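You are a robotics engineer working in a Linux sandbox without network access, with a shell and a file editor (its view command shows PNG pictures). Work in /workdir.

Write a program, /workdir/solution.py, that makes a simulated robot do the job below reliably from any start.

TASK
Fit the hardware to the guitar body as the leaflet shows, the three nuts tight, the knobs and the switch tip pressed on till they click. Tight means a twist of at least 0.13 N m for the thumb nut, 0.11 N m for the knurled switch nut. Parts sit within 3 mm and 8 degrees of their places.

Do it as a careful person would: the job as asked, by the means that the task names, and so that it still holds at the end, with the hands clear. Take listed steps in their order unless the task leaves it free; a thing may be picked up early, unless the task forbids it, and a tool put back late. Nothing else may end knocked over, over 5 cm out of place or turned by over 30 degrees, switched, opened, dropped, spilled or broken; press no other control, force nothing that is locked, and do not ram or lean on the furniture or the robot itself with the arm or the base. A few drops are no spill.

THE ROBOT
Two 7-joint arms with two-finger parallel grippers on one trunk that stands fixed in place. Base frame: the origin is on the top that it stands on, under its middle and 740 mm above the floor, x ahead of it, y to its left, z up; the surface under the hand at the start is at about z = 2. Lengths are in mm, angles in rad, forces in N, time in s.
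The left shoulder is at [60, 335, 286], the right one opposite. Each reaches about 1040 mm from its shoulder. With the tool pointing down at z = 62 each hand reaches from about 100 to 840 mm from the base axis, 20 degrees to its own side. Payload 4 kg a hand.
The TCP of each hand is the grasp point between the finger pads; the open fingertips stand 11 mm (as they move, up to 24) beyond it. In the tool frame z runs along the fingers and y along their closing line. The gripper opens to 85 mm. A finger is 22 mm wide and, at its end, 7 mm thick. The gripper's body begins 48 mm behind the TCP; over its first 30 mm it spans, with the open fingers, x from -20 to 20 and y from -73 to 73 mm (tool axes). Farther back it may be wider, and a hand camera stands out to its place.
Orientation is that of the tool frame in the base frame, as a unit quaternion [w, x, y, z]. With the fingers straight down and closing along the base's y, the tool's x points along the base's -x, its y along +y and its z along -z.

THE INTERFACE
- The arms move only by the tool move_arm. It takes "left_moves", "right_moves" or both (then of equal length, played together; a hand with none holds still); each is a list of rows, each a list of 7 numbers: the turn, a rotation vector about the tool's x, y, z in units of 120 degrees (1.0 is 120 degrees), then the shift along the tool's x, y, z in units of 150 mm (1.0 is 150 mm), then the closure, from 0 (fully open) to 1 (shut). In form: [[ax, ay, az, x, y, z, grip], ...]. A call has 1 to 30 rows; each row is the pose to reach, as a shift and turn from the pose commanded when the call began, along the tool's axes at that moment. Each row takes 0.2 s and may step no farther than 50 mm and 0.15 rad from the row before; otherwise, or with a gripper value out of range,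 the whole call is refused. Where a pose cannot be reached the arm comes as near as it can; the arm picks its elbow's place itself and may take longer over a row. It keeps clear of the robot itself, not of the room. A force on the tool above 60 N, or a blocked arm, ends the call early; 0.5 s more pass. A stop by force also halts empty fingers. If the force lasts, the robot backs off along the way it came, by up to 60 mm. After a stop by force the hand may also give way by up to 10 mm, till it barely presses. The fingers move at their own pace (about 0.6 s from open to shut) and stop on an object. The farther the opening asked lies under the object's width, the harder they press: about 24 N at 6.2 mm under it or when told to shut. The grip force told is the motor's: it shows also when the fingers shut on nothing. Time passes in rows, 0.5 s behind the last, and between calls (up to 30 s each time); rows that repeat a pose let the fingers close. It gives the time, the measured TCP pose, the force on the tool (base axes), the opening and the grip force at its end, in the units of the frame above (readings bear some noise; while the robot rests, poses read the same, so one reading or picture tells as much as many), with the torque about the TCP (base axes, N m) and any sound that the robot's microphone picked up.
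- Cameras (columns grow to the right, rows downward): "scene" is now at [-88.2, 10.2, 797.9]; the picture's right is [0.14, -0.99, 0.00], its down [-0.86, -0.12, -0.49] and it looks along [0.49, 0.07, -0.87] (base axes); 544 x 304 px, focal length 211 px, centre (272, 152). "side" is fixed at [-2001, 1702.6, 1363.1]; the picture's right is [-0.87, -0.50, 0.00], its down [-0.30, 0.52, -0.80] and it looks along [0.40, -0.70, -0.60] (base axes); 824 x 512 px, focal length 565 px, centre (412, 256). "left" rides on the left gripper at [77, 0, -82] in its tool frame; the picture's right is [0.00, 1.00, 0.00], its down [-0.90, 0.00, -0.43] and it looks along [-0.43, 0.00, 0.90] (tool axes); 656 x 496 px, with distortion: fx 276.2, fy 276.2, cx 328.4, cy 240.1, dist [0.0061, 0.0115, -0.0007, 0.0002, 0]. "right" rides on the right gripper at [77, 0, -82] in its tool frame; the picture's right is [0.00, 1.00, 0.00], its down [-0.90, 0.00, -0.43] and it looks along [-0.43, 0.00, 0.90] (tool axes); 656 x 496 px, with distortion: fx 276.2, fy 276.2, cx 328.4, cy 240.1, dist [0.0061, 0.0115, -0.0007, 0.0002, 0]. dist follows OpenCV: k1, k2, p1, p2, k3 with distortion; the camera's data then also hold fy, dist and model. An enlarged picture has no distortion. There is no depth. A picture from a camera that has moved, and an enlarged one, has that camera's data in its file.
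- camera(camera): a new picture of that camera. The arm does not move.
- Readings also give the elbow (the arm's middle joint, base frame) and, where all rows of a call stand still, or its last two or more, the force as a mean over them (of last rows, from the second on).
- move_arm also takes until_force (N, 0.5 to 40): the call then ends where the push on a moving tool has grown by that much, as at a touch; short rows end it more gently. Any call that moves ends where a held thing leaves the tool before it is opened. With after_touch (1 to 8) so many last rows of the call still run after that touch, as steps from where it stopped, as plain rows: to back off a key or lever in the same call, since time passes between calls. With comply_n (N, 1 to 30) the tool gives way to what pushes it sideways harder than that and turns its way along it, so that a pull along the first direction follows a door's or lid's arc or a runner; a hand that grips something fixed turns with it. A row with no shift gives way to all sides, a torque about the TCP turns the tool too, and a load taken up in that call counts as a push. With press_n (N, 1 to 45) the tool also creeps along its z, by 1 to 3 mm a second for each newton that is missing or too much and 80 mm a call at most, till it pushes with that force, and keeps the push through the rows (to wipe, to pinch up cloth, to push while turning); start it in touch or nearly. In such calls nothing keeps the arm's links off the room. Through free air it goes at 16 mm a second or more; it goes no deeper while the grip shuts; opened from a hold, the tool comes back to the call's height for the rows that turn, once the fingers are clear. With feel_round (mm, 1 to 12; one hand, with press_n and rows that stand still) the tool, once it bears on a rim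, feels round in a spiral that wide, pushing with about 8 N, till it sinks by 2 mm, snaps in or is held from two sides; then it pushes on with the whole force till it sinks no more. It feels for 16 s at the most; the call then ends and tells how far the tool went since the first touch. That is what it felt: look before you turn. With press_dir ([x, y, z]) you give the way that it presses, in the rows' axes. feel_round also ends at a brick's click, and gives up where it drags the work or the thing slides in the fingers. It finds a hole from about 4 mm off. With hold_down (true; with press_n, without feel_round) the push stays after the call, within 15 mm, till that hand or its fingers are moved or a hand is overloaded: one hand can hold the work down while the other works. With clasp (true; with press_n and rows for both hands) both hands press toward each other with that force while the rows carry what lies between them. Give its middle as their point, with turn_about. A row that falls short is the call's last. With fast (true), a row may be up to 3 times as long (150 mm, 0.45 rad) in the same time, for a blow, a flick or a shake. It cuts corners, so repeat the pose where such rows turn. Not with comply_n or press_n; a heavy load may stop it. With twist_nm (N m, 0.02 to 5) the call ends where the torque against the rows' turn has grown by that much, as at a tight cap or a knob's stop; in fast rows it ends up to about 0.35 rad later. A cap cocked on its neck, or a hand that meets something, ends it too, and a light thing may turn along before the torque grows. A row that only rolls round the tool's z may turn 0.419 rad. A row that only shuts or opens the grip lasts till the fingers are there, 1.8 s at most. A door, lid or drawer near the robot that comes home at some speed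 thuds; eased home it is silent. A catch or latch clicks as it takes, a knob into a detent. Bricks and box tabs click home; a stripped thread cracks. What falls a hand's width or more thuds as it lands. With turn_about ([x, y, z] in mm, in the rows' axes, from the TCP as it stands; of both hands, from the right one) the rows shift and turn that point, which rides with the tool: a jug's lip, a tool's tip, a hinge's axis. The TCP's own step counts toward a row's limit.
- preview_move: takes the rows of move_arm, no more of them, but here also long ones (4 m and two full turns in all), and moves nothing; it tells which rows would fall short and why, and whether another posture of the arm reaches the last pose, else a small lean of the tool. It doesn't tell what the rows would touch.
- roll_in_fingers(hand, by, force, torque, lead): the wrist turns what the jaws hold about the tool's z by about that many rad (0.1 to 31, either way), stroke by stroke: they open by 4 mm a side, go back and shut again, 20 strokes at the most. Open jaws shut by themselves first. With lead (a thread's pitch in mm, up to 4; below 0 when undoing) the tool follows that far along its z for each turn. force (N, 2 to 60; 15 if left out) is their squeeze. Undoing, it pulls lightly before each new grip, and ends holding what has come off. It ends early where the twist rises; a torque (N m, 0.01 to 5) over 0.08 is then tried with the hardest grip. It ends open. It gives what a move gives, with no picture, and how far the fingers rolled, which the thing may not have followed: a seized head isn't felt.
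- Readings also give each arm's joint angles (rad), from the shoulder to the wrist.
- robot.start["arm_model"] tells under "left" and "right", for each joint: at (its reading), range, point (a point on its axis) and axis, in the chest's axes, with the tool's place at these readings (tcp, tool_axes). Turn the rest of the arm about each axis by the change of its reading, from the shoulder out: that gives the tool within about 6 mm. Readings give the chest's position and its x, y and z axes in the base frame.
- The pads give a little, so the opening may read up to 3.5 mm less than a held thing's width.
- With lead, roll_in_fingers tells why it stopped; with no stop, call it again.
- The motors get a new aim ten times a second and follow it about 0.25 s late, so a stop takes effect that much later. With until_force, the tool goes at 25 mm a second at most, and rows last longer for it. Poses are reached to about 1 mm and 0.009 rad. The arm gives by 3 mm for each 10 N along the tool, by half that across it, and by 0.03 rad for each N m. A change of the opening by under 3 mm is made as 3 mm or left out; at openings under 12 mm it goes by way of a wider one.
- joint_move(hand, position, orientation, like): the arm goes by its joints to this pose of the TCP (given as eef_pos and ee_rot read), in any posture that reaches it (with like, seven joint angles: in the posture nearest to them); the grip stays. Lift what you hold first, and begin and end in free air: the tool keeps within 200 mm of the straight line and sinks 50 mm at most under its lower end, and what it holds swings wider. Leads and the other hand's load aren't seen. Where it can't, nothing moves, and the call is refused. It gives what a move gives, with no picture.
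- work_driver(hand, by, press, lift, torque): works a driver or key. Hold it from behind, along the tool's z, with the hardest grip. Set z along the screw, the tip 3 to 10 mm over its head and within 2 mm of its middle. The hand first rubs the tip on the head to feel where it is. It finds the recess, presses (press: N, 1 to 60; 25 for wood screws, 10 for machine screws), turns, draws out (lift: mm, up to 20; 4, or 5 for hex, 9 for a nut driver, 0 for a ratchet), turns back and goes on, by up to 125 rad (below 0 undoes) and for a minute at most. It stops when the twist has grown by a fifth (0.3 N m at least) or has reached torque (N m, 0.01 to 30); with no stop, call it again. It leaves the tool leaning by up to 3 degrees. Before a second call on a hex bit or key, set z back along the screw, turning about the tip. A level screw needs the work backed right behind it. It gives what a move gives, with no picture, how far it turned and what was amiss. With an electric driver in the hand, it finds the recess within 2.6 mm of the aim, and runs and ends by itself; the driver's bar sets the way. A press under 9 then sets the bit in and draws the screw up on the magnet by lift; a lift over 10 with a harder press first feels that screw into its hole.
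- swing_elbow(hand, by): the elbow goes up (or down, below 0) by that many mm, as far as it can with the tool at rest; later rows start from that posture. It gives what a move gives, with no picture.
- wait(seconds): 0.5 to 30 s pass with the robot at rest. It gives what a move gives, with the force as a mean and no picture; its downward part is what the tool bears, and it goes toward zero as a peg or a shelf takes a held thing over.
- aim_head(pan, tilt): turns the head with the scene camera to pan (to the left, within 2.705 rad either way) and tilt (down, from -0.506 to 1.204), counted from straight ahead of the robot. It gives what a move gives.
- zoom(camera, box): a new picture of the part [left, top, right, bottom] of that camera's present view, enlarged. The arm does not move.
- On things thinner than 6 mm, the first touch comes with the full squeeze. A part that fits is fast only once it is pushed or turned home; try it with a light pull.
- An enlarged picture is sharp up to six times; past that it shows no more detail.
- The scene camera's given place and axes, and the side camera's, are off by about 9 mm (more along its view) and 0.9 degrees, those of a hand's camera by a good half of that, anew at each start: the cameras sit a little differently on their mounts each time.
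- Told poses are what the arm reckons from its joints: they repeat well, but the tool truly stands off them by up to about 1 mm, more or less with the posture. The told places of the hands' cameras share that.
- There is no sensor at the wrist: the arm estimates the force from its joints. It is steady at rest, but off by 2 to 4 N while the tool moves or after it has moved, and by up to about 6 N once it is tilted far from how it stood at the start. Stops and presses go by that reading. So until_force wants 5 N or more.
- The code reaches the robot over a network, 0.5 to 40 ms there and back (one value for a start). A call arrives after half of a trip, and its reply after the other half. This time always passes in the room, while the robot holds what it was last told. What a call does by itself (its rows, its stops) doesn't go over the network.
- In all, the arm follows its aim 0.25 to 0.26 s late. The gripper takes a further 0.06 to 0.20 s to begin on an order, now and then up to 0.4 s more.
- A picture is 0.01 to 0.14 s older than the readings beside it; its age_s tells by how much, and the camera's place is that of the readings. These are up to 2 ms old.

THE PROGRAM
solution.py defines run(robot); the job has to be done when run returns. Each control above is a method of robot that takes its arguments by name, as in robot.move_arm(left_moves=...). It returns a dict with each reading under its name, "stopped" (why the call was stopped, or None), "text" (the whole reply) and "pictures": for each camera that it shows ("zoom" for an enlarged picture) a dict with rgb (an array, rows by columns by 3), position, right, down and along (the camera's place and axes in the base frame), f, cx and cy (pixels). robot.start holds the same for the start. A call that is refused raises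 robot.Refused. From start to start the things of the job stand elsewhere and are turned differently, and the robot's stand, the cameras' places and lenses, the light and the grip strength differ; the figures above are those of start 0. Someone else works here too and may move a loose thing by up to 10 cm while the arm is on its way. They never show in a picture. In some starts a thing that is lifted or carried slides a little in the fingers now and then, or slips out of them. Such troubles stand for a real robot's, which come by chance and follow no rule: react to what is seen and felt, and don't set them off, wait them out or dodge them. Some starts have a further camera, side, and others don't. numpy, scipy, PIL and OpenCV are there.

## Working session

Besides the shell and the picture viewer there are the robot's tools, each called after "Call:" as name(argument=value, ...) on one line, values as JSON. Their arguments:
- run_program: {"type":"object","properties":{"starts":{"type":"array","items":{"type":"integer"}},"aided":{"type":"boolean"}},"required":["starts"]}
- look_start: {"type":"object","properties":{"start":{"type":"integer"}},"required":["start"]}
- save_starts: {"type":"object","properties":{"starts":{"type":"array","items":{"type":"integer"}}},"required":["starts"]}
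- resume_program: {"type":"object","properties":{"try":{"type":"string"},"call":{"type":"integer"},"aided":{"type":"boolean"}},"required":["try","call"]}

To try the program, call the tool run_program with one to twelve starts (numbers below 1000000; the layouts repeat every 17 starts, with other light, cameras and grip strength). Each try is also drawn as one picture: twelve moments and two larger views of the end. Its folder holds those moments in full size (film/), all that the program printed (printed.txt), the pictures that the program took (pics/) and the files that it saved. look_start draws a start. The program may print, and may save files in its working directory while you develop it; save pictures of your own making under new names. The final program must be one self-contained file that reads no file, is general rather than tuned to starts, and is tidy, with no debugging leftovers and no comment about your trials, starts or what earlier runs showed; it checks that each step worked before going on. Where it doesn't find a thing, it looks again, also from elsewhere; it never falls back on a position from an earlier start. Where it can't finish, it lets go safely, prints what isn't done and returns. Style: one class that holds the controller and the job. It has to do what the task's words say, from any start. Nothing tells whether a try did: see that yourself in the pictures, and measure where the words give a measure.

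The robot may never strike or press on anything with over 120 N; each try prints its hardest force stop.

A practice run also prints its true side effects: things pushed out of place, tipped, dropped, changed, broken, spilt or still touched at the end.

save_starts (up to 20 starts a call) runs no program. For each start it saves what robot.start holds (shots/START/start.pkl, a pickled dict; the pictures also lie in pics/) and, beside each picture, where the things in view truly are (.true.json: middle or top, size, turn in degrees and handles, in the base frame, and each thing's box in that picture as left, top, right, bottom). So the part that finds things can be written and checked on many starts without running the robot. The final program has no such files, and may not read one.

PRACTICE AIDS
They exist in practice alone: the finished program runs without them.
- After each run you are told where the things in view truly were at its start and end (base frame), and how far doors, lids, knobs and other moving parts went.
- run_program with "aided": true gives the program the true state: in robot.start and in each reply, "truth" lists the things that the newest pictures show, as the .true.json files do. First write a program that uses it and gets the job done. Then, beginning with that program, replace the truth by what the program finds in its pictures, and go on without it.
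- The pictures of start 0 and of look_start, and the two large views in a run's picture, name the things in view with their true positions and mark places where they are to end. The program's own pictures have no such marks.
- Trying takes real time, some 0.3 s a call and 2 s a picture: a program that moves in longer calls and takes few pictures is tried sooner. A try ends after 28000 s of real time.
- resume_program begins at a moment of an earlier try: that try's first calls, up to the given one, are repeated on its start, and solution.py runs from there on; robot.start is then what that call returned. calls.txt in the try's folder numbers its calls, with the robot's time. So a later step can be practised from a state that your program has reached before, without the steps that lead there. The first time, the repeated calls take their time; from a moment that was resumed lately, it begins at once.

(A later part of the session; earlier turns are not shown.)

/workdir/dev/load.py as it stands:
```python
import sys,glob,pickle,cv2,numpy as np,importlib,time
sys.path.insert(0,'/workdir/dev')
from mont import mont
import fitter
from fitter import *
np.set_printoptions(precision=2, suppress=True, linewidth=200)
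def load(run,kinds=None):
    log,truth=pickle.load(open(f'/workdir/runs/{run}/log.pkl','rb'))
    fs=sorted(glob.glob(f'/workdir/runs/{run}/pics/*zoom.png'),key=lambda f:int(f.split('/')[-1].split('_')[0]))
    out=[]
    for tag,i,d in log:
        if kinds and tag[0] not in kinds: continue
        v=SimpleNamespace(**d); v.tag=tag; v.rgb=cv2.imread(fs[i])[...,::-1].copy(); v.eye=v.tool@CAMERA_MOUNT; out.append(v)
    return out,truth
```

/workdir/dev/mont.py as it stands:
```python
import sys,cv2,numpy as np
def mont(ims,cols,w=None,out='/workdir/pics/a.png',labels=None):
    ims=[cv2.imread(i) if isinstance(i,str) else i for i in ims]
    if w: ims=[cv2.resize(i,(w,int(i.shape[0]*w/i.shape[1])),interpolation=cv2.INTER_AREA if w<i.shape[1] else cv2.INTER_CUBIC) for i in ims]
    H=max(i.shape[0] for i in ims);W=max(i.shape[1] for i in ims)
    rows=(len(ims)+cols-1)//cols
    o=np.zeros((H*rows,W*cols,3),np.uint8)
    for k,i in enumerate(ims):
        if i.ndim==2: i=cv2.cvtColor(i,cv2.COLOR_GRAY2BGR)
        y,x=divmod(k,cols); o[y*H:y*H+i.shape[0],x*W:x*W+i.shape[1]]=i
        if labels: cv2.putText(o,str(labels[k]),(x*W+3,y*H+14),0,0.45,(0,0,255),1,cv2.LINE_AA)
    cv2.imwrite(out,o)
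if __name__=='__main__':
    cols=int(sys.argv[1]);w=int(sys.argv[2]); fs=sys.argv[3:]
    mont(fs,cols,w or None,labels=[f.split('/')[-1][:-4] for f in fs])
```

```bash
cd /workdir/dev; cat src/60_bench.py src/70_plans.py
```

```text
    # ------------------------------------------------------------- the bench

    def overview(self):
        """Roughly where the body lies, as the head's camera sees it."""
        views = []
        for hand in HANDS:
            self.park(hand)
        for pan in (-0.7, 0.0, 0.7):
            self.robot.aim_head(pan=pan, tilt=1.0)
            views.append(view_of(self.robot.camera(camera="scene")["pictures"]["scene"]))
        ahead = (np.abs(self.places[..., 0] - 350) < 250) & (np.abs(self.places[..., 1]) < 850)
        return self.match_body(views, ahead, 15)[:3, 3]

    @staticmethod
    def match_body(views, allowed, degrees):
        contrast, pose = best_match(chart(views, BODY_HEIGHT)["teal"], outline_points(BODY_OUTLINE),
                                    np.radians(np.arange(0, 360, degrees)), 20, allowed)
        if contrast < 0.2:
            raise RuntimeError("the body is not to be seen")
        return shifted(pose, BODY_HEIGHT * UP)

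    def survey(self, middle):
        """Pictures from high up that cover the bench on both sides of a point."""
        views, wish = [], UP + 0.12 * min(self.setbacks, 3) * unit(self.random.normal(size=3) * [1, 1, 0])
        for row, offset in enumerate(range(-500, 501, 200)):
            for x in (500, 215) if row % 2 else (215, 500):
                views += self.views_of(np.array([x, middle[1] + offset, 10.0]), 175, 400, [wish])
        return views

    def distances(self, point):
        return np.linalg.norm(self.places[..., :2] - point[:2], axis=2)

    def find_bench(self):
        """Finds the body, the leaflet, the boards and the loose parts."""
        middle = self.overview() if self.body is None else self.leaflet[:3, 3] - [180, 0, 0]
        views = self.survey(middle)
        body = self.match_body(views, self.distances(middle) < 260, 4)
        maps = chart(views, 16.0)
        beside = ~area(carry(body, BODY_OUTLINE), MAP_CELL)
        contrast, leaflet = best_match(
            maps["paper"], grid(np.arange(0, 14, 2), np.arange(-LEAFLET_HALF_WIDTH, LEAFLET_HALF_WIDTH + 1, 2), [0]),
            np.radians(np.arange(-10, 11)), 14, beside & (self.distances(body[:3, 3]) < 480))
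        if contrast < 0.3:
            raise RuntimeError("the leaflet is not to be seen")
        self.body, self.leaflet, self.loose, self.bumps = body, leaflet, [], []
        self.map_bench(maps)
        self.find_boards(views, maps["sharp"], beside & self.work_area)
        self.draw_heights()
        self.measure_body(views)
        self.take_stock(views, 8)

    def map_bench(self, maps):
        """Marks out where parts may lie, and how high the leaflet, the wall and the things of other jobs stand."""
        depth, aside, _ = np.moveaxis(within(self.leaflet, self.places), -1, 0)
        leaflet = (depth > -6) & (np.abs(aside) < LEAFLET_HALF_WIDTH + 8)
        outside = np.abs(aside) > WORK_HALF_WIDTH
        self.marked = cv2.morphologyEx(maps["sharp"], cv2.MORPH_OPEN, np.ones((3, 3), np.uint8)) > 0.45
        self.clutter = np.select(
            [depth > WALL_DISTANCE, leaflet, (np.abs(aside) > WORK_HALF_WIDTH + 120) & (depth > -25),
             outside & (~maps["seen"] | grown(maps["foreign"] > 0.6, 2)), outside & grown(maps["sharp"] > 0.45, 2)],
            [2000, LEAFLET_HEIGHT * ramp(depth, -6, LEAFLET_HALF_DEPTH - 6) + 5, LEAFLET_HEIGHT, CLUTTER_HEIGHT, 25])
        self.work_area = (np.abs(aside) < WORK_HALF_WIDTH + 25) & (depth < WALL_DISTANCE - 30) & ~leaflet
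        self.work_area &= (aside < WORK_HALF_WIDTH) & (self.places[..., 0] > 30)
        for centre in (*self.shoulder.values(), HEAD_POLE):
            self.work_area &= self.distances(centre) > 60

    def find_boards(self, views, sharp, allowed):
        outline = rim(1, 0, BOARD_SIZE[:2] / 2 - 1, np.zeros(2), 1)[0]
        self.boards = []
        for _ in range(7):
            guess = best_match(sharp, outline, np.radians(np.arange(0, 180, 2)), 8, allowed)[1]
            if guess is None or len(self.boards) == 2:
                break
            board = fit(views, guess, board_edges, np.zeros(3), [5, 5, 1e-3, 1e-4, 1e-4, 0.03], [5, 3, 2, 1, 0.7])
            found = np.divide(*edge_support(views, board, board_edges, 0.6)) > 0.42
            self.boards += [board] if found else []
            allowed = allowed & (self.distances(guess[:3, 3]) > (140 if found else 20))

    def measure_body(self, views, hands=HANDS):
        """Refines the body's pose, first in the views that it was found in, then in close-ups."""
        edges = body_edges(self.done, np.zeros(3), 200)
        self.body = fit(views, self.body, edges, np.zeros(3), [5, 5, 1, 1e-4, 1e-4, 0.03], [6, 4, 2.5, 1.5, 1])
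        views = [view for x in (-65, 85) for view in self.stereo(carry(self.body, [x, 0, 0]), 115, hands)]
        edges = body_edges(self.done, np.zeros(3), 200)
        self.body = fit(views, self.body, edges, np.zeros(3), [3, 3, 2, 1e-4, 1e-4, 0.02], [3, 2, 1.2, 0.7, 0.5])
        self.draw_heights()
        if np.divide(*edge_support(views, self.body, edges, 0.5)) < 0.35:
            raise RuntimeError("the body is not where it seemed to be")

    # ----------------------------------------------------------- loose parts

    def sure_parts(self):
        return [part for part in self.loose if part.share > SURELY]

    def missing(self, kind):
        return kind.count - sum(thing.kind is kind for thing in self.sure_parts() + self.done)

    def take_stock(self, views, misses):
        """Examines the likeliest spots in the views till each kind is complete or too many showed nothing."""
        levels = cv2.erode(np.minimum(self.tight[::MAP_CELL, ::MAP_CELL], self.body[2, 3]), disc(12))
        maps = chart(views, cv2.GaussianBlur(cv2.dilate(levels, disc(12)), (0, 0), 3) + 9)
        body = area(carry(self.body, BODY_OUTLINE), MAP_CELL)
        maps["dark"] *= np.where(grown(body, 11) & grown(~body, 5), 0.3, 1).astype(np.float32)
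        fixed = [carry(self.body @ place, solid.rims[0]) for solid, place in SOCKETS]
        fixed += [carry(self.body @ step.home, step.kind.skin) for step in self.done]
        for kind in KINDS:
            glare = 0.8 if kind is HUMBUCKER else 0.3
            layer = sum(maps[name] * (1 if name == kind.colour else glare) for name in PART_COLOURS)
            yaws = [0] if kind.round else np.radians(np.arange(0, 180, 12))
            tried, failures = np.zeros(MAP_SHAPE, bool), 0
            while self.missing(kind) > 0 and failures < misses:
                known = covered(np.vstack(fixed + [carry(part.pose, part.kind.skin) for part in self.sure_parts()]), 5)
                contrast, guess = best_match(layer * ~known, kind.skin, yaws, 8, self.work_area & ~known & ~tried)
                if contrast < 0.12:
                    break
                tried |= covered(carry(guess, np.vstack([kind.skin, 0.4 * kind.skin])), 5)
                failures += self.examine(guess[:3, 3], kind) is None

    def floors(self, point, kind):
        """The heights at which a part near the point may rest."""
        body = area(carry(self.body, BODY_OUTLINE))[cells(point + grid([-1, 0, 1], [-1, 0, 1], [0]) * kind.radius)]
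        levels = list(self.body[2, 3] + np.arange(-14, 22, 7)) if body.any() else []
        return levels + ([] if body.all() else [0, BOARD_SIZE[2] - 0.5] + [PEG_SHOULDER] * (kind is SWITCH_RING))

    def examine(self, point, kind, doubt=14):
        """Measures the part near a point, which is likely of this kind, and notes it among the loose ones."""
        rivals = [other for other in KINDS if (other.colour, other.round) == (kind.colour, kind.round)]
        point = np.array([*point[:2], np.median(self.floors(point, kind)) + 6])
        radius = max(other.radius for other in rivals) + doubt + 6
        views = self.views_of(point, radius, 185, [UP + [0, 0.3, 0], UP - [0, 0.3, 0]])
        if len(views) < 2:
            return None
        part = find_pose(views, kind, point, self.floors(point, kind), doubt)
        if part.share < 0.65:
            part = likeliest([part] + [find_pose(views, other, point, self.floors(point, other), doubt)
                                       for other in rivals if other is not kind])
        if part.share > PERHAPS and (part.share < SURELY or part.pose[2, 2] < 0.75):
            point, axis = carry(part.pose, part.kind.middle), part.pose[:3, 2] * (-1 if kind.round else 1)
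            wish = UP + 0.7 * unit(axis * [1, 1, 0] + [1e-3, 0, 0])
            views += self.views_of(point, part.kind.radius + 14, 185, [wish], [views[0].hand])
            part = find_pose(views, part.kind, point, [carry(part.pose, part.kind.hull)[:, 2].min()], 6)
        if part.share < PROBABLY or (kind.round and colour_shares(views, part.kind, part.pose)[kind.colour] < 0.35):
            return None
        return self.note(part)

    def note(self, part):
        """Adds a part to the loose ones, in place of any that was thought to lie there."""
        middle = carry(part.pose, part.kind.middle)
        if part.kind.round:
            part.pose = frame(turn(swing(UP, part.pose[:3, 2])), part.pose[:3, 3])
        if part.kind is SWITCH_RING and abs(middle[2] - PEG_SHOULDER) < 4:
            self.bumps.append(grid(np.arange(-6, 7), np.arange(-6, 7), [PEG_HEIGHT]) + middle * [1, 1, 0])
        self.loose = [other for other in self.loose
                      if np.linalg.norm(carry(other.pose, other.kind.middle) - middle) > 8] + [part]
        around = covered(carry(part.pose, part.kind.skin), 14)
        self.marked = self.marked & ~around
        self.clutter[around & (self.clutter <= CLUTTER_HEIGHT)
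                     & (np.abs(within(self.leaflet, self.places)[..., 1]) > WORK_HALF_WIDTH)] = 0
        self.draw_heights()
        return part

    def forget(self, part):
        self.loose = [other for other in self.loose if other is not part]
        self.last_seen = part.pose[:3, 3]
        self.draw_heights()

    def loose_parts(self, kind):
        """The known loose parts of a kind; if there is none, it is sought, first near where one was last."""
        def known():
            return [part for part in self.loose if part.kind is kind]

        if self.last_seen is not None:
            point, self.last_seen = self.last_seen * [1, 1, 0] + 15 * UP, None
            self.take_stock(self.views_of(point, 150, 330, [UP + [0.25, 0, 0], UP - [0.25, 0, 0]]), 3)
        if not known():
            self.take_stock(self.survey(self.leaflet[:3, 3]), 8)
        if not known():
            self.find_bench()
        if not known():
            raise RuntimeError("it is nowhere to be seen")
        return known()

    # ----------------------------------------------------------------- plans

    def picking(self, hand, part, hold):
        """For each grip of a hold, the cheapest way to take a part by it: the cost, the tool's pose and the gap."""
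        poses = (part.pose @ part.kind.spins)[None] @ hold.grips[:, None]
        skin = carry(part.pose, part.kind.skin)
        sunk = np.clip(self.tight[cells(skin)].min() - skin[:, 2].min(), 0, 1.5)
        cost = 0.7 * tilt_of(poses) + tilt_of(poses) ** 2 + 3 * poses[..., 2, 1] ** 2
        cost += self.setbacks * self.random.random(poses.shape[1])
        cost[(tilt_of(poses) > 1.1) | (np.abs(poses[..., 2, 1]) > 0.65)] = np.inf
        cost[np.isfinite(cost)] += self.strain(hand, poses[np.isfinite(cost)])
        extra, gaps = np.full(cost.shape, np.inf), np.zeros(cost.shape)
        for gap, price in reversed(GRIP_GAPS):
            gap = min(gap, (FULL_OPENING - hold.width) / 2)
            free = np.isfinite(cost) & (np.isfinite(extra) | (gaps == 0).all())
            for distance in (0, 25):
                free[free] = self.clearance(shifted(poses[free], distance * way_out(poses[free]) + sunk * UP),
                                            hold.width, gap) > 0
            extra[free], gaps[free] = price, gap
        free = np.isfinite(extra)
        extra[free] += 0.6 * (self.height_over(self.wide, poses[free], finger_points(hold.width, 4)) < 0)
        best = np.arange(len(poses)), (cost + extra).argmin(1)
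        return (cost + extra)[best], poses[best], gaps[best]

    def fitting(self, hand, step, width, grips):
        """For each grip, the cheapest way to fit the part from it: the cost, the spin and the height of release."""
        poses = (self.body @ step.home @ step.kind.spins)[None] @ grips[:, None]
        cost = (1 + self.setbacks) * (1.5 * tilt_of(poses) + 1.5 * tilt_of(poses) ** 2)
        cost[tilt_of(poses) > (0.01 if step.twist else 1.15)] = np.inf
        if step.twist:
            cost[np.hypot(*grips[:, :2, 3].T) > 1.5] = np.inf
        cost[np.isfinite(cost)] += self.strain(hand, poses[np.isfinite(cost)])
        lift = np.zeros(cost.shape)
        lift[np.isfinite(cost)] = np.maximum(0, -self.clearance(poses[np.isfinite(cost)], width, RELEASE_GAP))
        cost = np.where(lift <= step.drop + 0.3 * self.setbacks, cost + 0.2 * lift, np.inf)
        if step.twist:
            cost = ndimage.maximum_filter1d(cost, 5, axis=1, mode="wrap")
        best = np.arange(len(poses)), cost.argmin(1)
        return cost[best], step.kind.spins[best[1]], lift[best]

    def free_spots(self, kind):
        """Some level spots on the bench and the boards with room round them for a part."""
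        heights = self.tight[::MAP_CELL, ::MAP_CELL]
        uneven = (cv2.morphologyEx(heights, cv2.MORPH_GRADIENT, disc(1)) > 1) | (heights > 20) | ~self.work_area
        radius = max(38, kind.radius + 12) / MAP_CELL
        free = ~grown(uneven, radius)
        unmarked = free & ~grown(self.marked, radius / 2)
        spots = (self.places + heights[..., None] * UP)[::8, ::8][(unmarked if unmarked.sum() > 2000 else free)[::8, ::8]]
        return self.random.permutation(spots)[:100]

    def resting(self, hand, step, width, grip, spots):
        """The cheapest way to set a part down on a spot and later take it on from there: the cost and the tool's pose.

        A round part that lies on its side will be taken at a slant, with the wrist toward its top.
        """
        rest, target = rests(step.kind, width, grip[None])[1][0], (self.body @ step.home)[:3, 3]
        top = (rest @ np.linalg.inv(grip))[:3, 2]
        lying = step.kind.round and abs(top[2]) < 0.5
        retake = frame(turn(np.arctan2(-top[1], -top[0]) * UP) @ turn([0, -0.9 * lying, 0]) @ TOOL_DOWN, 20 * UP)
        floors = frame(headings(12)[:, None], spots)
        later = np.min([self.strain(other, floors @ retake)
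                        + self.strain(other, frame(headings(12) @ retake[:3, :3], target)).min() for other in HANDS], 0)
        room = self.height_over(self.wide, (floors @ retake).reshape(-1, 4, 4), hand_points(width + 12))
        later += 8 * (room.reshape(later.shape) < HAND_ROOM + 3)
        poses = floors @ rest
        cost = self.strain(hand, poses) + np.minimum(later if lying else later.min(0), 12)
        cost += 0.002 * np.linalg.norm(spots - target, axis=1)
        cost[np.isfinite(cost)] += np.where(self.clearance(poses[np.isfinite(cost)], width, RELEASE_GAP) > -0.5, 0, np.inf)
        best = np.unravel_index(cost.argmin(), cost.shape)
        return cost[best], poses[best]

    def plan(self, step):
        """The cheapest way to take a loose part: straight to its place, or first to a spot where it lies better.

        There is none if things leave no room for the fingers.
        """
        plans, takes = [], []
        for part in self.loose_parts(step.kind):
            self.draw_heights(without=part)
            for hand, hold in product(HANDS, step.kind.holds):
                cost, poses, gaps = self.picking(hand, part, hold)
                able = np.isfinite(cost)
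                if able.any():
                    takes.append(SimpleNamespace(part=part, hand=hand, width=hold.width, grips=hold.grips[able],
                                                 cost=(cost + hold.cost)[able] + 8 * (part.share < SURELY),
                                                 poses=poses[able], gaps=gaps[able]))
                    cost = takes[-1].cost + self.fitting(hand, step, hold.width, takes[-1].grips)[0]
                    plans.append((cost.min() + 0.3 * self.parked[hand], takes[-1], cost.argmin(), True))
        self.draw_heights()
        detour = 3 + 2 * self.detours
        if min((plan[0] for plan in plans), default=np.inf) > detour + 2:
            spots = self.free_spots(step.kind)
            for take in takes:
                cost, poses = rests(step.kind, take.width, take.grips)
                cost += detour + take.cost
                order = np.argsort(cost)
                for index in order[np.sort(np.unique(tilt_of(poses[order]) // 0.15, return_index=True)[1])[:6]]:
                    plans.append((cost[index] + self.resting(take.hand, step, take.width, take.grips[index], spots)[0],
                                  take, index, False))
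        cost, take, index, direct = min(plans, key=lambda plan: plan[0], default=(np.inf, None, 0, False))
        if not np.isfinite(cost):
            return None
        return SimpleNamespace(part=take.part, hand=take.hand, width=take.width, pose=take.poses[index],
                               gap=take.gaps[index], direct=direct, cost=cost)

    def opening_for(self, skin):
        """The shift that takes a part, given by the points of its skin, farthest into the open on its level."""
        level = (np.abs(self.tight[::MAP_CELL, ::MAP_CELL] - skin[:, 2].min()) < 4) & self.work_area
        room = MAP_CELL * (ndimage.distance_transform_edt(level) - ndimage.distance_transform_edt(~level))
        shifts = (headings(16)[:, None, :, 0] * [[15], [25], [40], [60]]).reshape(-1, 3)
        path = skin[::5] + np.linspace(0, 1, 7)[:, None, None, None] * shifts[:, None]
        room = room[cells(path, MAP_CELL)].min(2)
        merit = np.minimum(room[-1], 20) - 0.1 * np.linalg.norm(shifts, axis=1) + 3 * (room.min(0) - room[0])
        return shifts[np.argmax(merit + 2 * self.setbacks * self.random.random(len(shifts)))]

    def dragging(self, part):
        """The hand, its pose with the shut fingertips on the crest of a part, and the shift that frees the part."""
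        skin = carry(part.pose, part.kind.skin)
        crest = skin[skin[:, 2] > skin[:, 2].max() - 1]
        crest, shift = crest[np.linalg.norm(crest - crest.mean(0), axis=1).argmin()], self.opening_for(skin)
        lean_x, lean_y, roll, x, y = grid(*[[0, -0.3, 0.3]] * 2, np.arange(24) * np.pi / 12, [0, -6, 6], [0, -3.5, 3.5]).T
        poses = frame(turn(np.c_[lean_x, lean_y, 0 * x]) @ turn(roll[:, None] * UP) @ TOOL_DOWN, crest)
        poses = poses @ frame(origin=np.c_[x, y, 0 * x - fingertip(0)])
        free = np.min([self.clearance(shifted(poses, share * shift), 0, 0) for share in (0, 0.5, 1)], 0) > 0
        cost = np.where(free, [self.strain(hand, poses) for hand in HANDS], np.inf)
        cost += 8 * tilt_of(poses) + 0.1 * np.abs(x) + 0.2 * np.abs(y)
        if not np.isfinite(cost.min()):
            raise RuntimeError("there is no room for the fingers")
        hand, index = np.unravel_index(cost.argmin(), cost.shape)
        return HANDS[hand], poses[index], shift
```

```bash
cd /workdir/dev; cat src/80_job.py
```

```text
    # -------------------------------------------------------------- handling

    def drag(self, part):
        """Draws a hemmed-in part into the open under the shut fingertips, and measures it there."""
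        self.forget(part)
        hand, pose, shift = self.dragging(part)
        self.travel(hand, shifted(pose, 35 * UP), 0)
        self.line(hand, shifted(pose, -1.5 * UP), step=2.5, until_force=5.0)
        start = self.aim[hand]
        self.bear_down(hand, TOUCH_FORCE, [start] * 4 + self.steps([start, shifted(start, shift)], 2.5))
        self.let_go(hand, 0)
        self.recover(carry(part.pose, part.kind.middle) + shift, part.kind)

    def pick(self, plan):
        """Takes a loose part, once a last look has shown that it is still there."""
        hand, part, kind = plan.hand, plan.part, plan.part.kind
        out, grip = way_out(plan.pose), np.linalg.inv(part.pose) @ plan.pose
        self.travel(hand, shifted(plan.pose, (kind.size[2] + 28) * out), FULL_OPENING)
        view = self.look(hand, carry(part.pose, kind.middle), kind.radius + 12)
        seen = refit([view], kind, part.pose, [2, 2, 0.4, 0.01, 0.01, 1e-3 if kind.round else 0.03], [2.5, 1.5, 0.8, 0.4])
        if seen.share < PERHAPS:
            self.forget(part)
            raise RuntimeError("it is no longer where it was")
        goal = seen.pose @ grip
        self.line(hand, shifted(goal, (kind.size[2] + 12) * out), plan.width + 2 * plan.gap, rest=3)
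        if not self.line(hand, goal, step=4, rest=1, until_force=TOUCH_FORCE):
            if (self.aim[hand][:3, 3] - goal[:3, 3]) @ out > 2.5:
                self.line(hand, shifted(self.aim[hand], 45 * out))
                self.forget(part)
                raise RuntimeError("the fingers met something on the way to it")
            self.line(hand, shifted(self.aim[hand], 0.7 * out))
        grip = np.linalg.inv(seen.pose) @ self.aim[hand]
        self.set_fingers(hand, 0)
        self.forget(part)
        if not -4.5 < self.opening(hand) - plan.width < 1.5:
            self.let_go(hand, plan.width + 2 * plan.gap)
            raise RuntimeError("the fingers did not close on it as they should")
        self.held[hand] = SimpleNamespace(kind=kind, grip=grip, width=plan.width, down=-goal[2, :3], fits=plan.direct)
        if not self.line(hand, shifted(self.aim[hand], 14 * UP), step=4, until_force=LIFTING_FORCE):
            self.let_go(hand, plan.width + 2 * plan.gap)
            raise RuntimeError("it does not come free")
        self.last_seen = None
        self.line(hand, shifted(self.aim[hand], 36 * unit(out + UP)), step=10)

    def let_go(self, hand, opening):
        """Opens the fingers and draws them back."""
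        self.held[hand] = None
        self.set_fingers(hand, opening)
        self.line(hand, shifted(self.aim[hand], 40 * way_out(self.aim[hand])), step=8, rest=3)

    def recover(self, point, kind):
        """Measures a part that was let go near a point; if it isn't there, it will be sought round about."""
        self.last_seen = point
        part = self.examine(point, kind, 20)
        if part:
            self.last_seen = None
        return part

    def check_grip(self, hand):
        """Measures how the part lies between the pads."""
        part = self.held[hand]
        kind, pose = part.kind, np.linalg.inv(part.grip)
        view = self.look(hand, carry(self.reading(hand) @ pose, kind.middle), kind.radius + 12)
        view.eye = self.mount[hand]
        seen = find_in_fingers(view, kind, pose, np.array([part.down, -view.tool[2, :3]]))
        if seen.share < PERHAPS:
            part.fits = False
            raise RuntimeError("it does not lie in the fingers as it should")
        part.grip = np.linalg.inv(seen.pose)

    def set_down(self, hand, step):
        """Sets the held part down on a free spot, as nearly upright as its grip allows, and measures it there."""
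        part = self.held[hand]
        cost, goal = self.resting(hand, step, part.width, part.grip, self.free_spots(part.kind))
        if not np.isfinite(cost):
            raise RuntimeError("there is no spot to set it down on")
        self.travel(hand, shifted(goal, 25 * UP))
        self.line(hand, shifted(goal, -0.5 * UP), step=2.5, rest=1, until_force=TOUCH_FORCE)
        point = carry(self.aim[hand] @ np.linalg.inv(part.grip), part.kind.middle)
        self.detours += 1
        self.let_go(hand, part.width + 2 * RELEASE_GAP + 4)
        self.recover(point, part.kind)

    def locate_place(self, hand, step):
        """The body's pose as this hand sees it at the place of a step."""
        centre, radius = step.home[:3, 3] * [1, 1, 0], step.kind.radius + 3
        views = self.stereo(carry(self.body, centre + 8 * UP), radius + 14, [hand])
        edges = body_edges(self.done, centre, radius)
        body = fit(views, self.body, edges, centre, [1.5, 1.5, 0.7, 1e-4, 1e-4, 1e-4 if step.kind.round else 0.004],
                   [2, 1.2, 0.7, 0.4, 0.3])
        if np.divide(*edge_support(views, body, edges)) < 0.25:
            views = self.views_of(carry(self.body, [20, 0, 0]), 280, 420, [UP], [hand])
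            self.body = self.match_body(views, self.distances(self.body[:3, 3]) < 160, 4)
            self.measure_body(views, [hand])
            return self.body
        return body

    def upright_grip(self, hand, step):
        """The grip to reckon with: a nut is taken to be in line with the tool if it nearly is."""
        part = self.held[hand]
        pose = np.linalg.inv(part.grip)
        if step.twist and angle_between(pose[:3, 2], -UP) < 0.1:
            middle = carry(pose, part.kind.middle)
            pose = frame(turn(swing(pose[:3, 2], -UP)), middle) @ shifted(pose, -middle)
        return np.linalg.inv(pose)

    def seat_of(self, hand, step, body):
        """The tool's pose with the held part home, and how far above it the fingers have to stay."""
        grip = self.upright_grip(hand, step)
        cost, spin, lift = self.fitting(hand, step, self.held[hand].width, grip[None])
        if not np.isfinite(cost[0]):
            self.held[hand].fits = False
            raise RuntimeError("it cannot be fitted from this grip")
        return body @ step.home @ spin[0] @ grip, lift[0]

    def insert(self, hand, step):
        """Sets the held part on its place; all but a nut is let go there."""
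        body = self.locate_place(hand, step)
        self.travel(hand, shifted(self.seat_of(hand, step, body)[0], (step.depth + 20) * UP))
        self.check_grip(hand)
        seat, lift = self.seat_of(hand, step, body)
        self.travel(hand, shifted(seat, (step.depth + 12) * UP))
        self.clicked = False
        self.line(hand, shifted(seat, (lift - 0.5) * UP), step=2, rest=2, until_force=TOUCH_FORCE)
        if self.aim[hand][2, 3] - seat[2, 3] > max(step.depth - 3, lift + 1.5):
            self.bear_down(hand, SEATING_FORCE, [self.aim[hand]] * 6, feel_round=3)
        self.placed = SimpleNamespace(hand=hand, home=body @ step.home, seat=seat, rise=0.0, tries=0, fast=True,
                                      opening=self.held[hand].width + 2 * RELEASE_GAP)
        if not step.twist:
            self.let_go(hand, self.placed.opening)

    def bear_down(self, hand, force, poses, **options):
        """Runs through the poses while pushing straight down with a force, then eases off."""
        if self.play(hand, poses, press_n=force, press_dir=(-self.aim[hand][2, :3]).tolist(), **options):
            pose = self.reading(hand)
            self.aim[hand] = shifted(pose, -ARM_GIVE * force * UP)
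            self.line(hand, pose)

    def screw_down(self, step, placed):
        """Rolls a nut down its thread till it is tight; fingers that have let it go first come round it again."""
        hand = placed.hand
        if not self.held[hand]:
            self.travel(hand, shifted(placed.seat, (step.depth + 25) * UP), placed.opening)
            self.line(hand, shifted(placed.seat, placed.rise * UP), step=2, rest=2, until_force=TOUCH_FORCE)
        self.held[hand] = None
        for _ in range(5):
            self.state = self.robot.roll_in_fingers(hand=hand, by=25.0, force=15.0, torque=step.twist, lead=THREAD_PITCH)
            if self.state["stopped"]:
                break
        placed.fast = "rose to the torque" in (self.state["stopped"] or "")
        self.aim[hand] = self.reading(hand)
        self.let_go(hand, placed.opening)

    def press_home(self, step, placed):
        """Presses on the top of a part with the shut fingertips, to make it click."""
        hand = placed.hand
        poses = placed.home @ POST.spins @ frame(TOOL_DOWN, (step.kind.size[2] + fingertip(0)) * UP)
        cost = self.strain(hand, poses) + np.linalg.norm(rotvec(poses[:, :3, :3] @ self.aim[hand][:3, :3].T), axis=1)
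        seat = poses[np.argmin(cost + 10 * (self.clearance(poses, 0, 0) < -1))]
        self.travel(hand, shifted(seat, (step.depth + 14) * UP), 0)
        self.line(hand, shifted(seat, -16 * UP), step=1.5, until_force=CLICK_FORCE + 4 * placed.tries)
        self.line(hand, shifted(seat, 45 * UP), step=10, rest=3)
        placed.fast = self.clicked

    def inspect(self, step, placed):
        """The sighting of a part that stands in line with its place, if it does; else it is a loose part again."""
        kind, home = step.kind, placed.home

        def in_line(part):
            miss = np.linalg.inv(home) @ part.pose
            return (part.kind is kind and part.share > PROBABLY and np.hypot(*miss[:2, 3]) < 2 and miss[2, 2] > 0.995
                    and (kind.round or abs(miss[0, 1]) < 0.08))

        views = self.stereo(carry(home, kind.middle), kind.radius + 14, [placed.hand])
        seen = likeliest([refit(views, kind, shifted(home, rise * UP), [1, 1, 3, 0.05, 0.05, 0.02], [2, 1.2, 0.7, 0.4])
                          for rise in np.arange(0, step.depth + 3, 3)])
        if not in_line(seen):
            seen = self.recover(home[:3, 3], kind)
        return seen if seen and in_line(seen) else None

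    # --------------------------------------------------------------- the job

    def fetch(self, step):
        """Brings a loose part one move nearer to its place."""
        if not any(self.held.values()):
            plan = self.plan(step)
            if not plan:
                return self.drag(max(self.loose_parts(step.kind), key=lambda part: part.share))
            self.pick(plan)
        hand = next(hand for hand in HANDS if self.held[hand])
        return self.insert(hand, step) if self.held[hand].fits else self.set_down(hand, step)

    def attempt(self, step):
        """Goes on with a step from the state that it is in; tells whether the part is fitted now."""
        if not self.placed:
            self.fetch(step)
        placed = self.placed
        if not placed:
            return False
        if step.twist:
            self.screw_down(step, placed)
        elif step.clicks:
            self.press_home(step, placed)
        seen, self.placed = self.inspect(step, placed), None
        if not seen:
            raise RuntimeError("it does not sit on its place")
        placed.rise, placed.tries = seen.pose[2, 3] - placed.home[2, 3], placed.tries + 1
        self.loose = [part for part in self.loose if part is not seen]
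        if abs(placed.rise) < 2.2 and (placed.fast or placed.tries == 3):
            self.unsure += [] if placed.fast else [step.kind.name]
            return True
        if (step.twist or step.clicks) and placed.tries < 3:
            self.placed = placed
        else:
            self.note(seen)
        raise RuntimeError("it is not home yet")

    def persist(self, name, action):
        """Repeats an action till it tells that it is done; tells whether that came about."""
        self.setbacks = self.detours = 0
        for _ in range(ATTEMPTS):
            try:
                if action():
                    return True
            except (RuntimeError, self.robot.Refused) as trouble:
                print(f"{name}: {trouble}")
                self.setbacks += 1
        return False

    def prepare(self):
        for hand in HANDS:
            if self.mount[hand] is CAMERA_MOUNT:
                self.calibrate(hand)
        self.find_bench()
        return True

    def withdraw(self):
        """Sets down what a hand still holds, and takes both hands away from the work."""
        for hand in sorted(HANDS, key=lambda hand: not self.held[hand]):
            if self.held[hand]:
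                self.set_down(hand, STEPS[len(self.done)])
        for hand in HANDS:
            self.park(hand)
        return True

    def run(self):
        if self.persist("the bench", self.prepare):
            for step in STEPS:
                if not self.persist(step.kind.name, lambda: self.attempt(step)):
                    break
                self.done.append(step)
                self.draw_heights()
        self.persist("the hands", self.withdraw)
        undone = [step.kind.name for step in STEPS[len(self.done):]]
        print("Not fitted: " + ", ".join(undone) if undone else "All parts are fitted.")
        if self.unsure:
            print("In place, but not known to be tight or to have clicked: " + ", ".join(self.unsure))


def run(robot):
    GuitarFitter(robot).run()
```

```bash
cd /workdir/dev; cat sl.sh; cat ex2.py; ./sl.sh 015_start343 "take_stock" 150 200 | grep -v "^ *pic" | head -120
```

```text
#!/bin/bash
# short log: sl.sh RUN [from-regex] [lines]
sed -n "/${2:-^attempt}/,\$p" /workdir/runs/$1/log.txt | grep -vE "^ *(find_pose|seat_of|pick \[|plan \[|take_stock|examine \[|pic |unwind|refit|PREVIEW|TEXT|locate_place|insert|check_grip|= <|= \{kind|bear_down|screw_down|press_home|inspect \[|= True|= False|set_down)|joint_move|move_arm \w+ \[\] .*STOP=None \{\}|STOP=None \{\}|STOP=None \{'stops so far[^,]*,[^,]*\}" | sed -E "s/,? ?'stopped in row[^}]*\}/}/; s/stopped in row [0-9]+ \((left|right) hand\): //; s/the force on the tool changed by as much as was asked[^{]*/FORCE /; s/; the command[^{]*/ /; s/M\[[^]]*\] //; s/merit=[0-9.]* //; s/^ +/ /; s/, /,/g; s/  +/ /g; s/'stops so far': '[^']*'//; s/'the (left|right) tool went since the first touch'/went/" | cut -c1-${4:-230} | head -${3:-100}
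import re,sys,glob,os,numpy as np
for run in sorted(glob.glob(f'/workdir/runs/{sys.argv[1]}_start*')):
    if not os.path.exists(run+'/log.txt'): continue
    out=[];nx=0;n=0
    for l in open(run+'/log.txt'):
        if l.startswith('attempt'): out.append(l.split()[3]); break
        if '!!' in l or 'FLY' in l: out.append(l.strip()[:60])
        m=re.search(r'examined (?:TRUE \[(.*?)\] yaw\S+ T(\d+) z\[.*?\])? est \[(.*?)\] (.*) ([\d.]+) z\[(.*)\]',l)
        if 'examined nothing' in l: nx+=1
        elif m:
            n+=1; e=np.array(m[3].split(),float); T=np.degrees(np.arccos(np.clip(float(m[6].split()[2]),-1,1)))
            d=np.linalg.norm(np.array(m[1].split(','),float)-e) if m[1] else -1
            if d>3.5 or d<0 or float(m[5])<.56 or abs(T-int(m[2]))>10: out.append(f"[{m[4][:10]} {m[5]} d{d:.0f} T{T:.0f}/{m[2]} {e.round()}]")
    print(os.path.basename(run),'found',n,'misses',nx,' '.join(out))
 examined TRUE [149.0,-103.0,13.0] yaw-43.0 T0 z[0.0,26.0] est [ 149.65 -102.39 13.09] humbucker 0.90 z[ 0. -0. 1.]
 examined TRUE [230.0,-297.0,24.0] yaw-170.0 T17 z[0.0,48.0] est [ 230.21 -296.22 24.3 ] humbucker 0.79 z[-0.01 -0.29 0.96]
 examined TRUE [531.0,-287.0,13.0] yaw129.0 T24 z[0.0,27.0] est [ 531.47 -286.14 12.73] pickup ring 0.78 z[ 0.26 -0.32 0.91]
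 examined nothing for pickup ring at [380. 414. 0.]
 examined nothing for pickup ring at [380. 414. 0.]
 examined nothing for pickup ring at [380. 414. 0.]
 examined nothing for pickup ring at [380. 414. 0.]
 examined nothing for pickup ring at [380. 414. 0.]
 examined nothing for pickup ring at [380. 414. 0.]
 examined nothing for pickup ring at [380. 414. 0.]
 examined nothing for pickup ring at [380. 414. 0.]
 examined TRUE [413.0,384.0,25.0] yaw-5.0 T0 z[18.0,32.0] est [413.61 385.07 24.75] tailpiece 0.89 z[-0.02 0. 1. ]
 examined TRUE [219.0,348.0,7.0] yaw97.0 T0 z[0.0,15.0] est [219.4 348.7 7.09] bridge 0.72 z[ 0. -0. 1.]
 examined TRUE [417.0,511.0,20.0] yaw-78.0 T1 z[4.0,36.0] est [417.6 511.85 20.12] bridge post 0.68 z[0. 0.02 1. ]
 examined nothing for switch ring at [286. 142. 0.]
 examined nothing for switch ring at [356. 524. 0.]
 examined TRUE [125.0,430.0,16.0] yaw147.0 T0 z[0.0,32.0] est [126. 430.79 16.33] bridge post 0.65 z[0.01 0.01 1. ]
 examined nothing for switch ring at [270. 18. 0.]
 examined nothing for switch ring at [384. 86. 0.]
 examined nothing for switch ring at [258. 522. 0.]
 examined TRUE [455.0,-337.0,4.0] yaw179.0 T0 z[0.0,8.0] est [ 455.15 -336.5 3.15] knurled switch nut 0.78 z[ 0.02 -0.01 1. ]
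 examined nothing for switch ring at [294. 52. 0.]
 examined nothing for switch ring at [276. -4. 0.]
 examined nothing for switch ring at [154. 438. 0.]
 examined nothing for cream tone knob at [280. 144. 0.]
 examined nothing for cream tone knob at [382. 94. 0.]
 examined nothing for cream tone knob at [268. -10. 0.]
 examined nothing for cream tone knob at [304. 44. 0.]
 examined nothing for cream tone knob at [114. 450. 0.]
 examined nothing for cream tone knob at [270. 6. 0.]
 examined nothing for cream tone knob at [146. 438. 0.]
 examined nothing for cream tone knob at [390. 334. 0.]
 examined TRUE [251.0,522.0,9.0] yaw142.0 T0 z[0.0,18.0] est [251.26 522.08 7.82] black volume knob 0.56 z[-0.01 -0.04 1. ]
 examined TRUE [155.0,500.0,9.0] yaw-164.0 T0 z[0.0,18.0] est [155.23 500.13 7.46] black volume knob 0.62 z[-0.01 -0. 1. ]
 examined TRUE [389.0,-322.0,6.0] yaw55.0 T88 z[-2.0,14.0] est [ 389.74 -322.3 4.31] switch tip 0.83 z[ 0.77 -0.64 0.06]
 examined TRUE [326.0,372.0,24.0] yaw-48.0 T0 z[18.0,30.0] est [326.29 372.12 23.87] thumb nut 0.66 z[-0.01 0.01 1. ]
 examined TRUE [191.0,425.0,6.0] yaw-50.0 T0 z[0.0,12.0] est [191.27 425.08 5.54] thumb nut 0.65 z[-0.01 0. 1. ]
attempt [step0] #377 t982.9 cpu300
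 = {part={kind=humbucker pose=<[ 149.63 -102.38 0.09] z[ 0. -0. 1.] yaw136.96> share=0.9} hand=left width=38 pose=<[ 149.69 -102.4 37.63] z[-0. 0. -1.] yaw-133.04> gap=6. direct=True cost=2.224}
 width 38.1 inhand <[ 0. 0. 37.54] z[ 0. -0. -1.] yaw90.00>
 support body_edges.< 169/181=0.94
 infingers moved [-0.24 0.03 -0.09] rot [-0.23 -0.33 0.02] share 0.81
 inhand <[-0.31 0.08 37.45] z[ 0.01 -0. -1. ] yaw90.02> TRUE [365.0,125.0,78.0] yaw90.0 T0 z[65.0,91.0] est [365.64 124.96 78.07]
Traceback (most recent call last):
 File "solution.py",line 1877,in run
 try: f.run()
 ~~~~~^^
 File "solution.py",line 1765,in run
 if not self.persist(step.kind.name,lambda: self.attempt(step)):
 ~~~~~~~~~~~~^^^^^^^^^^^^^^^^^^^^^^^^^^^^^^^^^^^^^^^^^^^^
 File "solution.py",line 1739,in persist
 if action():
 ~~~~~~^^
 File "solution.py",line 1765,in <lambda>
 if not self.persist(step.kind.name,lambda: self.attempt(step)):
 ~~~~~~~~~~~~^^^^^^
 File "solution.py",line 1822,in g
 try: r=f(*a,**k)
 ~^^^^^^^^
 File "solution.py",line 1720,in attempt
 seen,self.placed = self.inspect(step,placed),None
 ~~~~~~~~~~~~^^^^^^^^^^^^^^
 File "solution.py",line 1820,in g
 args=brief(list(a[1:] if method else a)+list(k.values()))
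 File "solution.py",line 1793,in brief
 if isinstance(x,(list,tuple)): return '['+' '.join(brief(v) for v in x[:13])+']'
 ~~~~~~~~^^^^^^^^^^^^^^^^^^^^^^^^^^
 File "solution.py",line 1793,in <genexpr>
 if isinstance(x,(list,tuple)): return '['+' '.join(brief(v) for v in x[:13])+']'
 ~~~~~^^^
 File "solution.py",line 1791,in brief
 if hasattr(x,'home'): return f"step{[s is x for s in STEPS].index(True)}"
 ~~~~~~~~~~~~~~~~~~~~~~~~~~~~~^^^^^^
ValueError: True is not in list

END done 0 t 1056.3 cpu 302.435197981 calls 406 pics 108
```

```bash
cd /workdir/dev; cat lv.py pv.py wd.py; ls ../runs/015_start343 | head; ls ../runs/015_start343/pics | head -5; ls ../runs/015_start341 ../runs/015_start344; tail -5 ../runs/015_start341/log.txt
```

```text
from load import *
from pv import files
def lv(run,*idx):
    L=pickle.load(open(f'/workdir/runs/{run}/log.pkl','rb')); F=files(run); out=[]
    for i in idx:
        v=SimpleNamespace(**[d for d in L['views'] if d['index']==i][0]); v.rgb=cv2.imread(F[i])[...,::-1].copy()
        v.tones=tones(v.rgb); v.soft=cv2.GaussianBlur(v.tones,(0,0),2); v.mount=L['mount'][v.hand]; out.append(v)
    return out,L
def draw(v,pose,edges,col=(0,0,255),im=None):
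    im=v.rgb[...,::-1].copy() if im is None else im
    for u in trace(v,pose,edges)[1]: cv2.circle(im,tuple((u*16).astype(int)),14,col,-1,cv2.LINE_AA,4)
    return im
def P(o,z,yaw):
    z=unit(np.array(z,float)); a=np.radians(yaw); x=np.array([np.cos(a),np.sin(a),0]); x[2]=-(x@z)/z[2]; x=unit(x)
    return frame(np.c_[x,np.cross(z,x),z],o)
KN={k.name:k for k in KINDS}
import sys,glob
sys.path.insert(0,'/workdir/dev')
from mont import mont
def files(run): return sorted(glob.glob(f'/workdir/runs/{run}/pics/*zoom.png'),key=lambda f:int(f.split('/')[-1].split('_')[0]))
if __name__=='__main__':
    cols,w=int(sys.argv[1]),int(sys.argv[2]); ims=[];lab=[]
    for a in sys.argv[3:]:
        if 'start' in a: run=a; F=files(run)
        else: ims.append(F[int(a)]); lab.append(run[9:]+' v'+a)
    mont(ims,cols,w,labels=lab)
from load import *
start=pickle.load(open('/workdir/shots/0/start.pkl','rb'))
W=pickle.load(open('/workdir/dev/worlds.pkl','rb')); KN={k.name:k for k in KINDS}
LAY={int(r.split('start')[1])%17:r for r in W}
def world(L):
    w=W[LAY[L]]; f=GuitarFitter(SimpleNamespace(start=start))
    f.body,f.leaflet,f.boards,f.bumps,f.clutter,f.work_area,f.marked=w['body'],w['leaflet'],w['boards'],list(w['bumps']),w['clutter'].copy(),w['work_area'],cv2.morphologyEx(w['marked'].astype(np.uint8),cv2.MORPH_OPEN,np.ones((3,3),np.uint8))>0
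    f.loose=[SimpleNamespace(kind=KN[n],pose=p.copy(),share=.7) for n,p in w['loose']]; f.marked&=~covered(np.vstack([carry(p.pose,p.kind.skin) for p in f.loose]),14); f.draw_heights(); return f
def tilt(p): return np.degrees(angle_between(p[:3,2],UP))
calls.txt
film
film.png
log.pkl
log.txt
pics
printed.txt
solution.py
000_left.json
000_left.png
000_right.json
000_right.png
000_scene.json
../runs/015_start341:
log.txt
pics
printed.txt
solution.py

../runs/015_start344:
log.txt
pics
printed.txt
solution.py
 unwind [right -1.25] = None
 pic v16 left at [306. 249. 276.] tilt31 aimerr [0.01 0.63 1.3 ] q[ 0.4  0.2 -0.5  2.   0.5  1.4 -2.4]
 pic v17 left at [460. 429. 364.] tilt19 aimerr [ 0.37 -0.89 -0.05] q[-0.6  0.6 -0.9  1.2  0.6  1.9  1.5]
 pic v18 left at [402. 640. 350.] tilt17 aimerr [ 1.3  -0.23  1.02] q[-0.8  0.2 -0.   1.6 -0.   1.1 -2. ]
 pic v19 left at [ 38. 681. 267.] tilt17 aimerr [ 0.03 -1.2  -1.34] q[-1.7  0.3  0.2  1.7 -0.3  1.4 -0.1]
```

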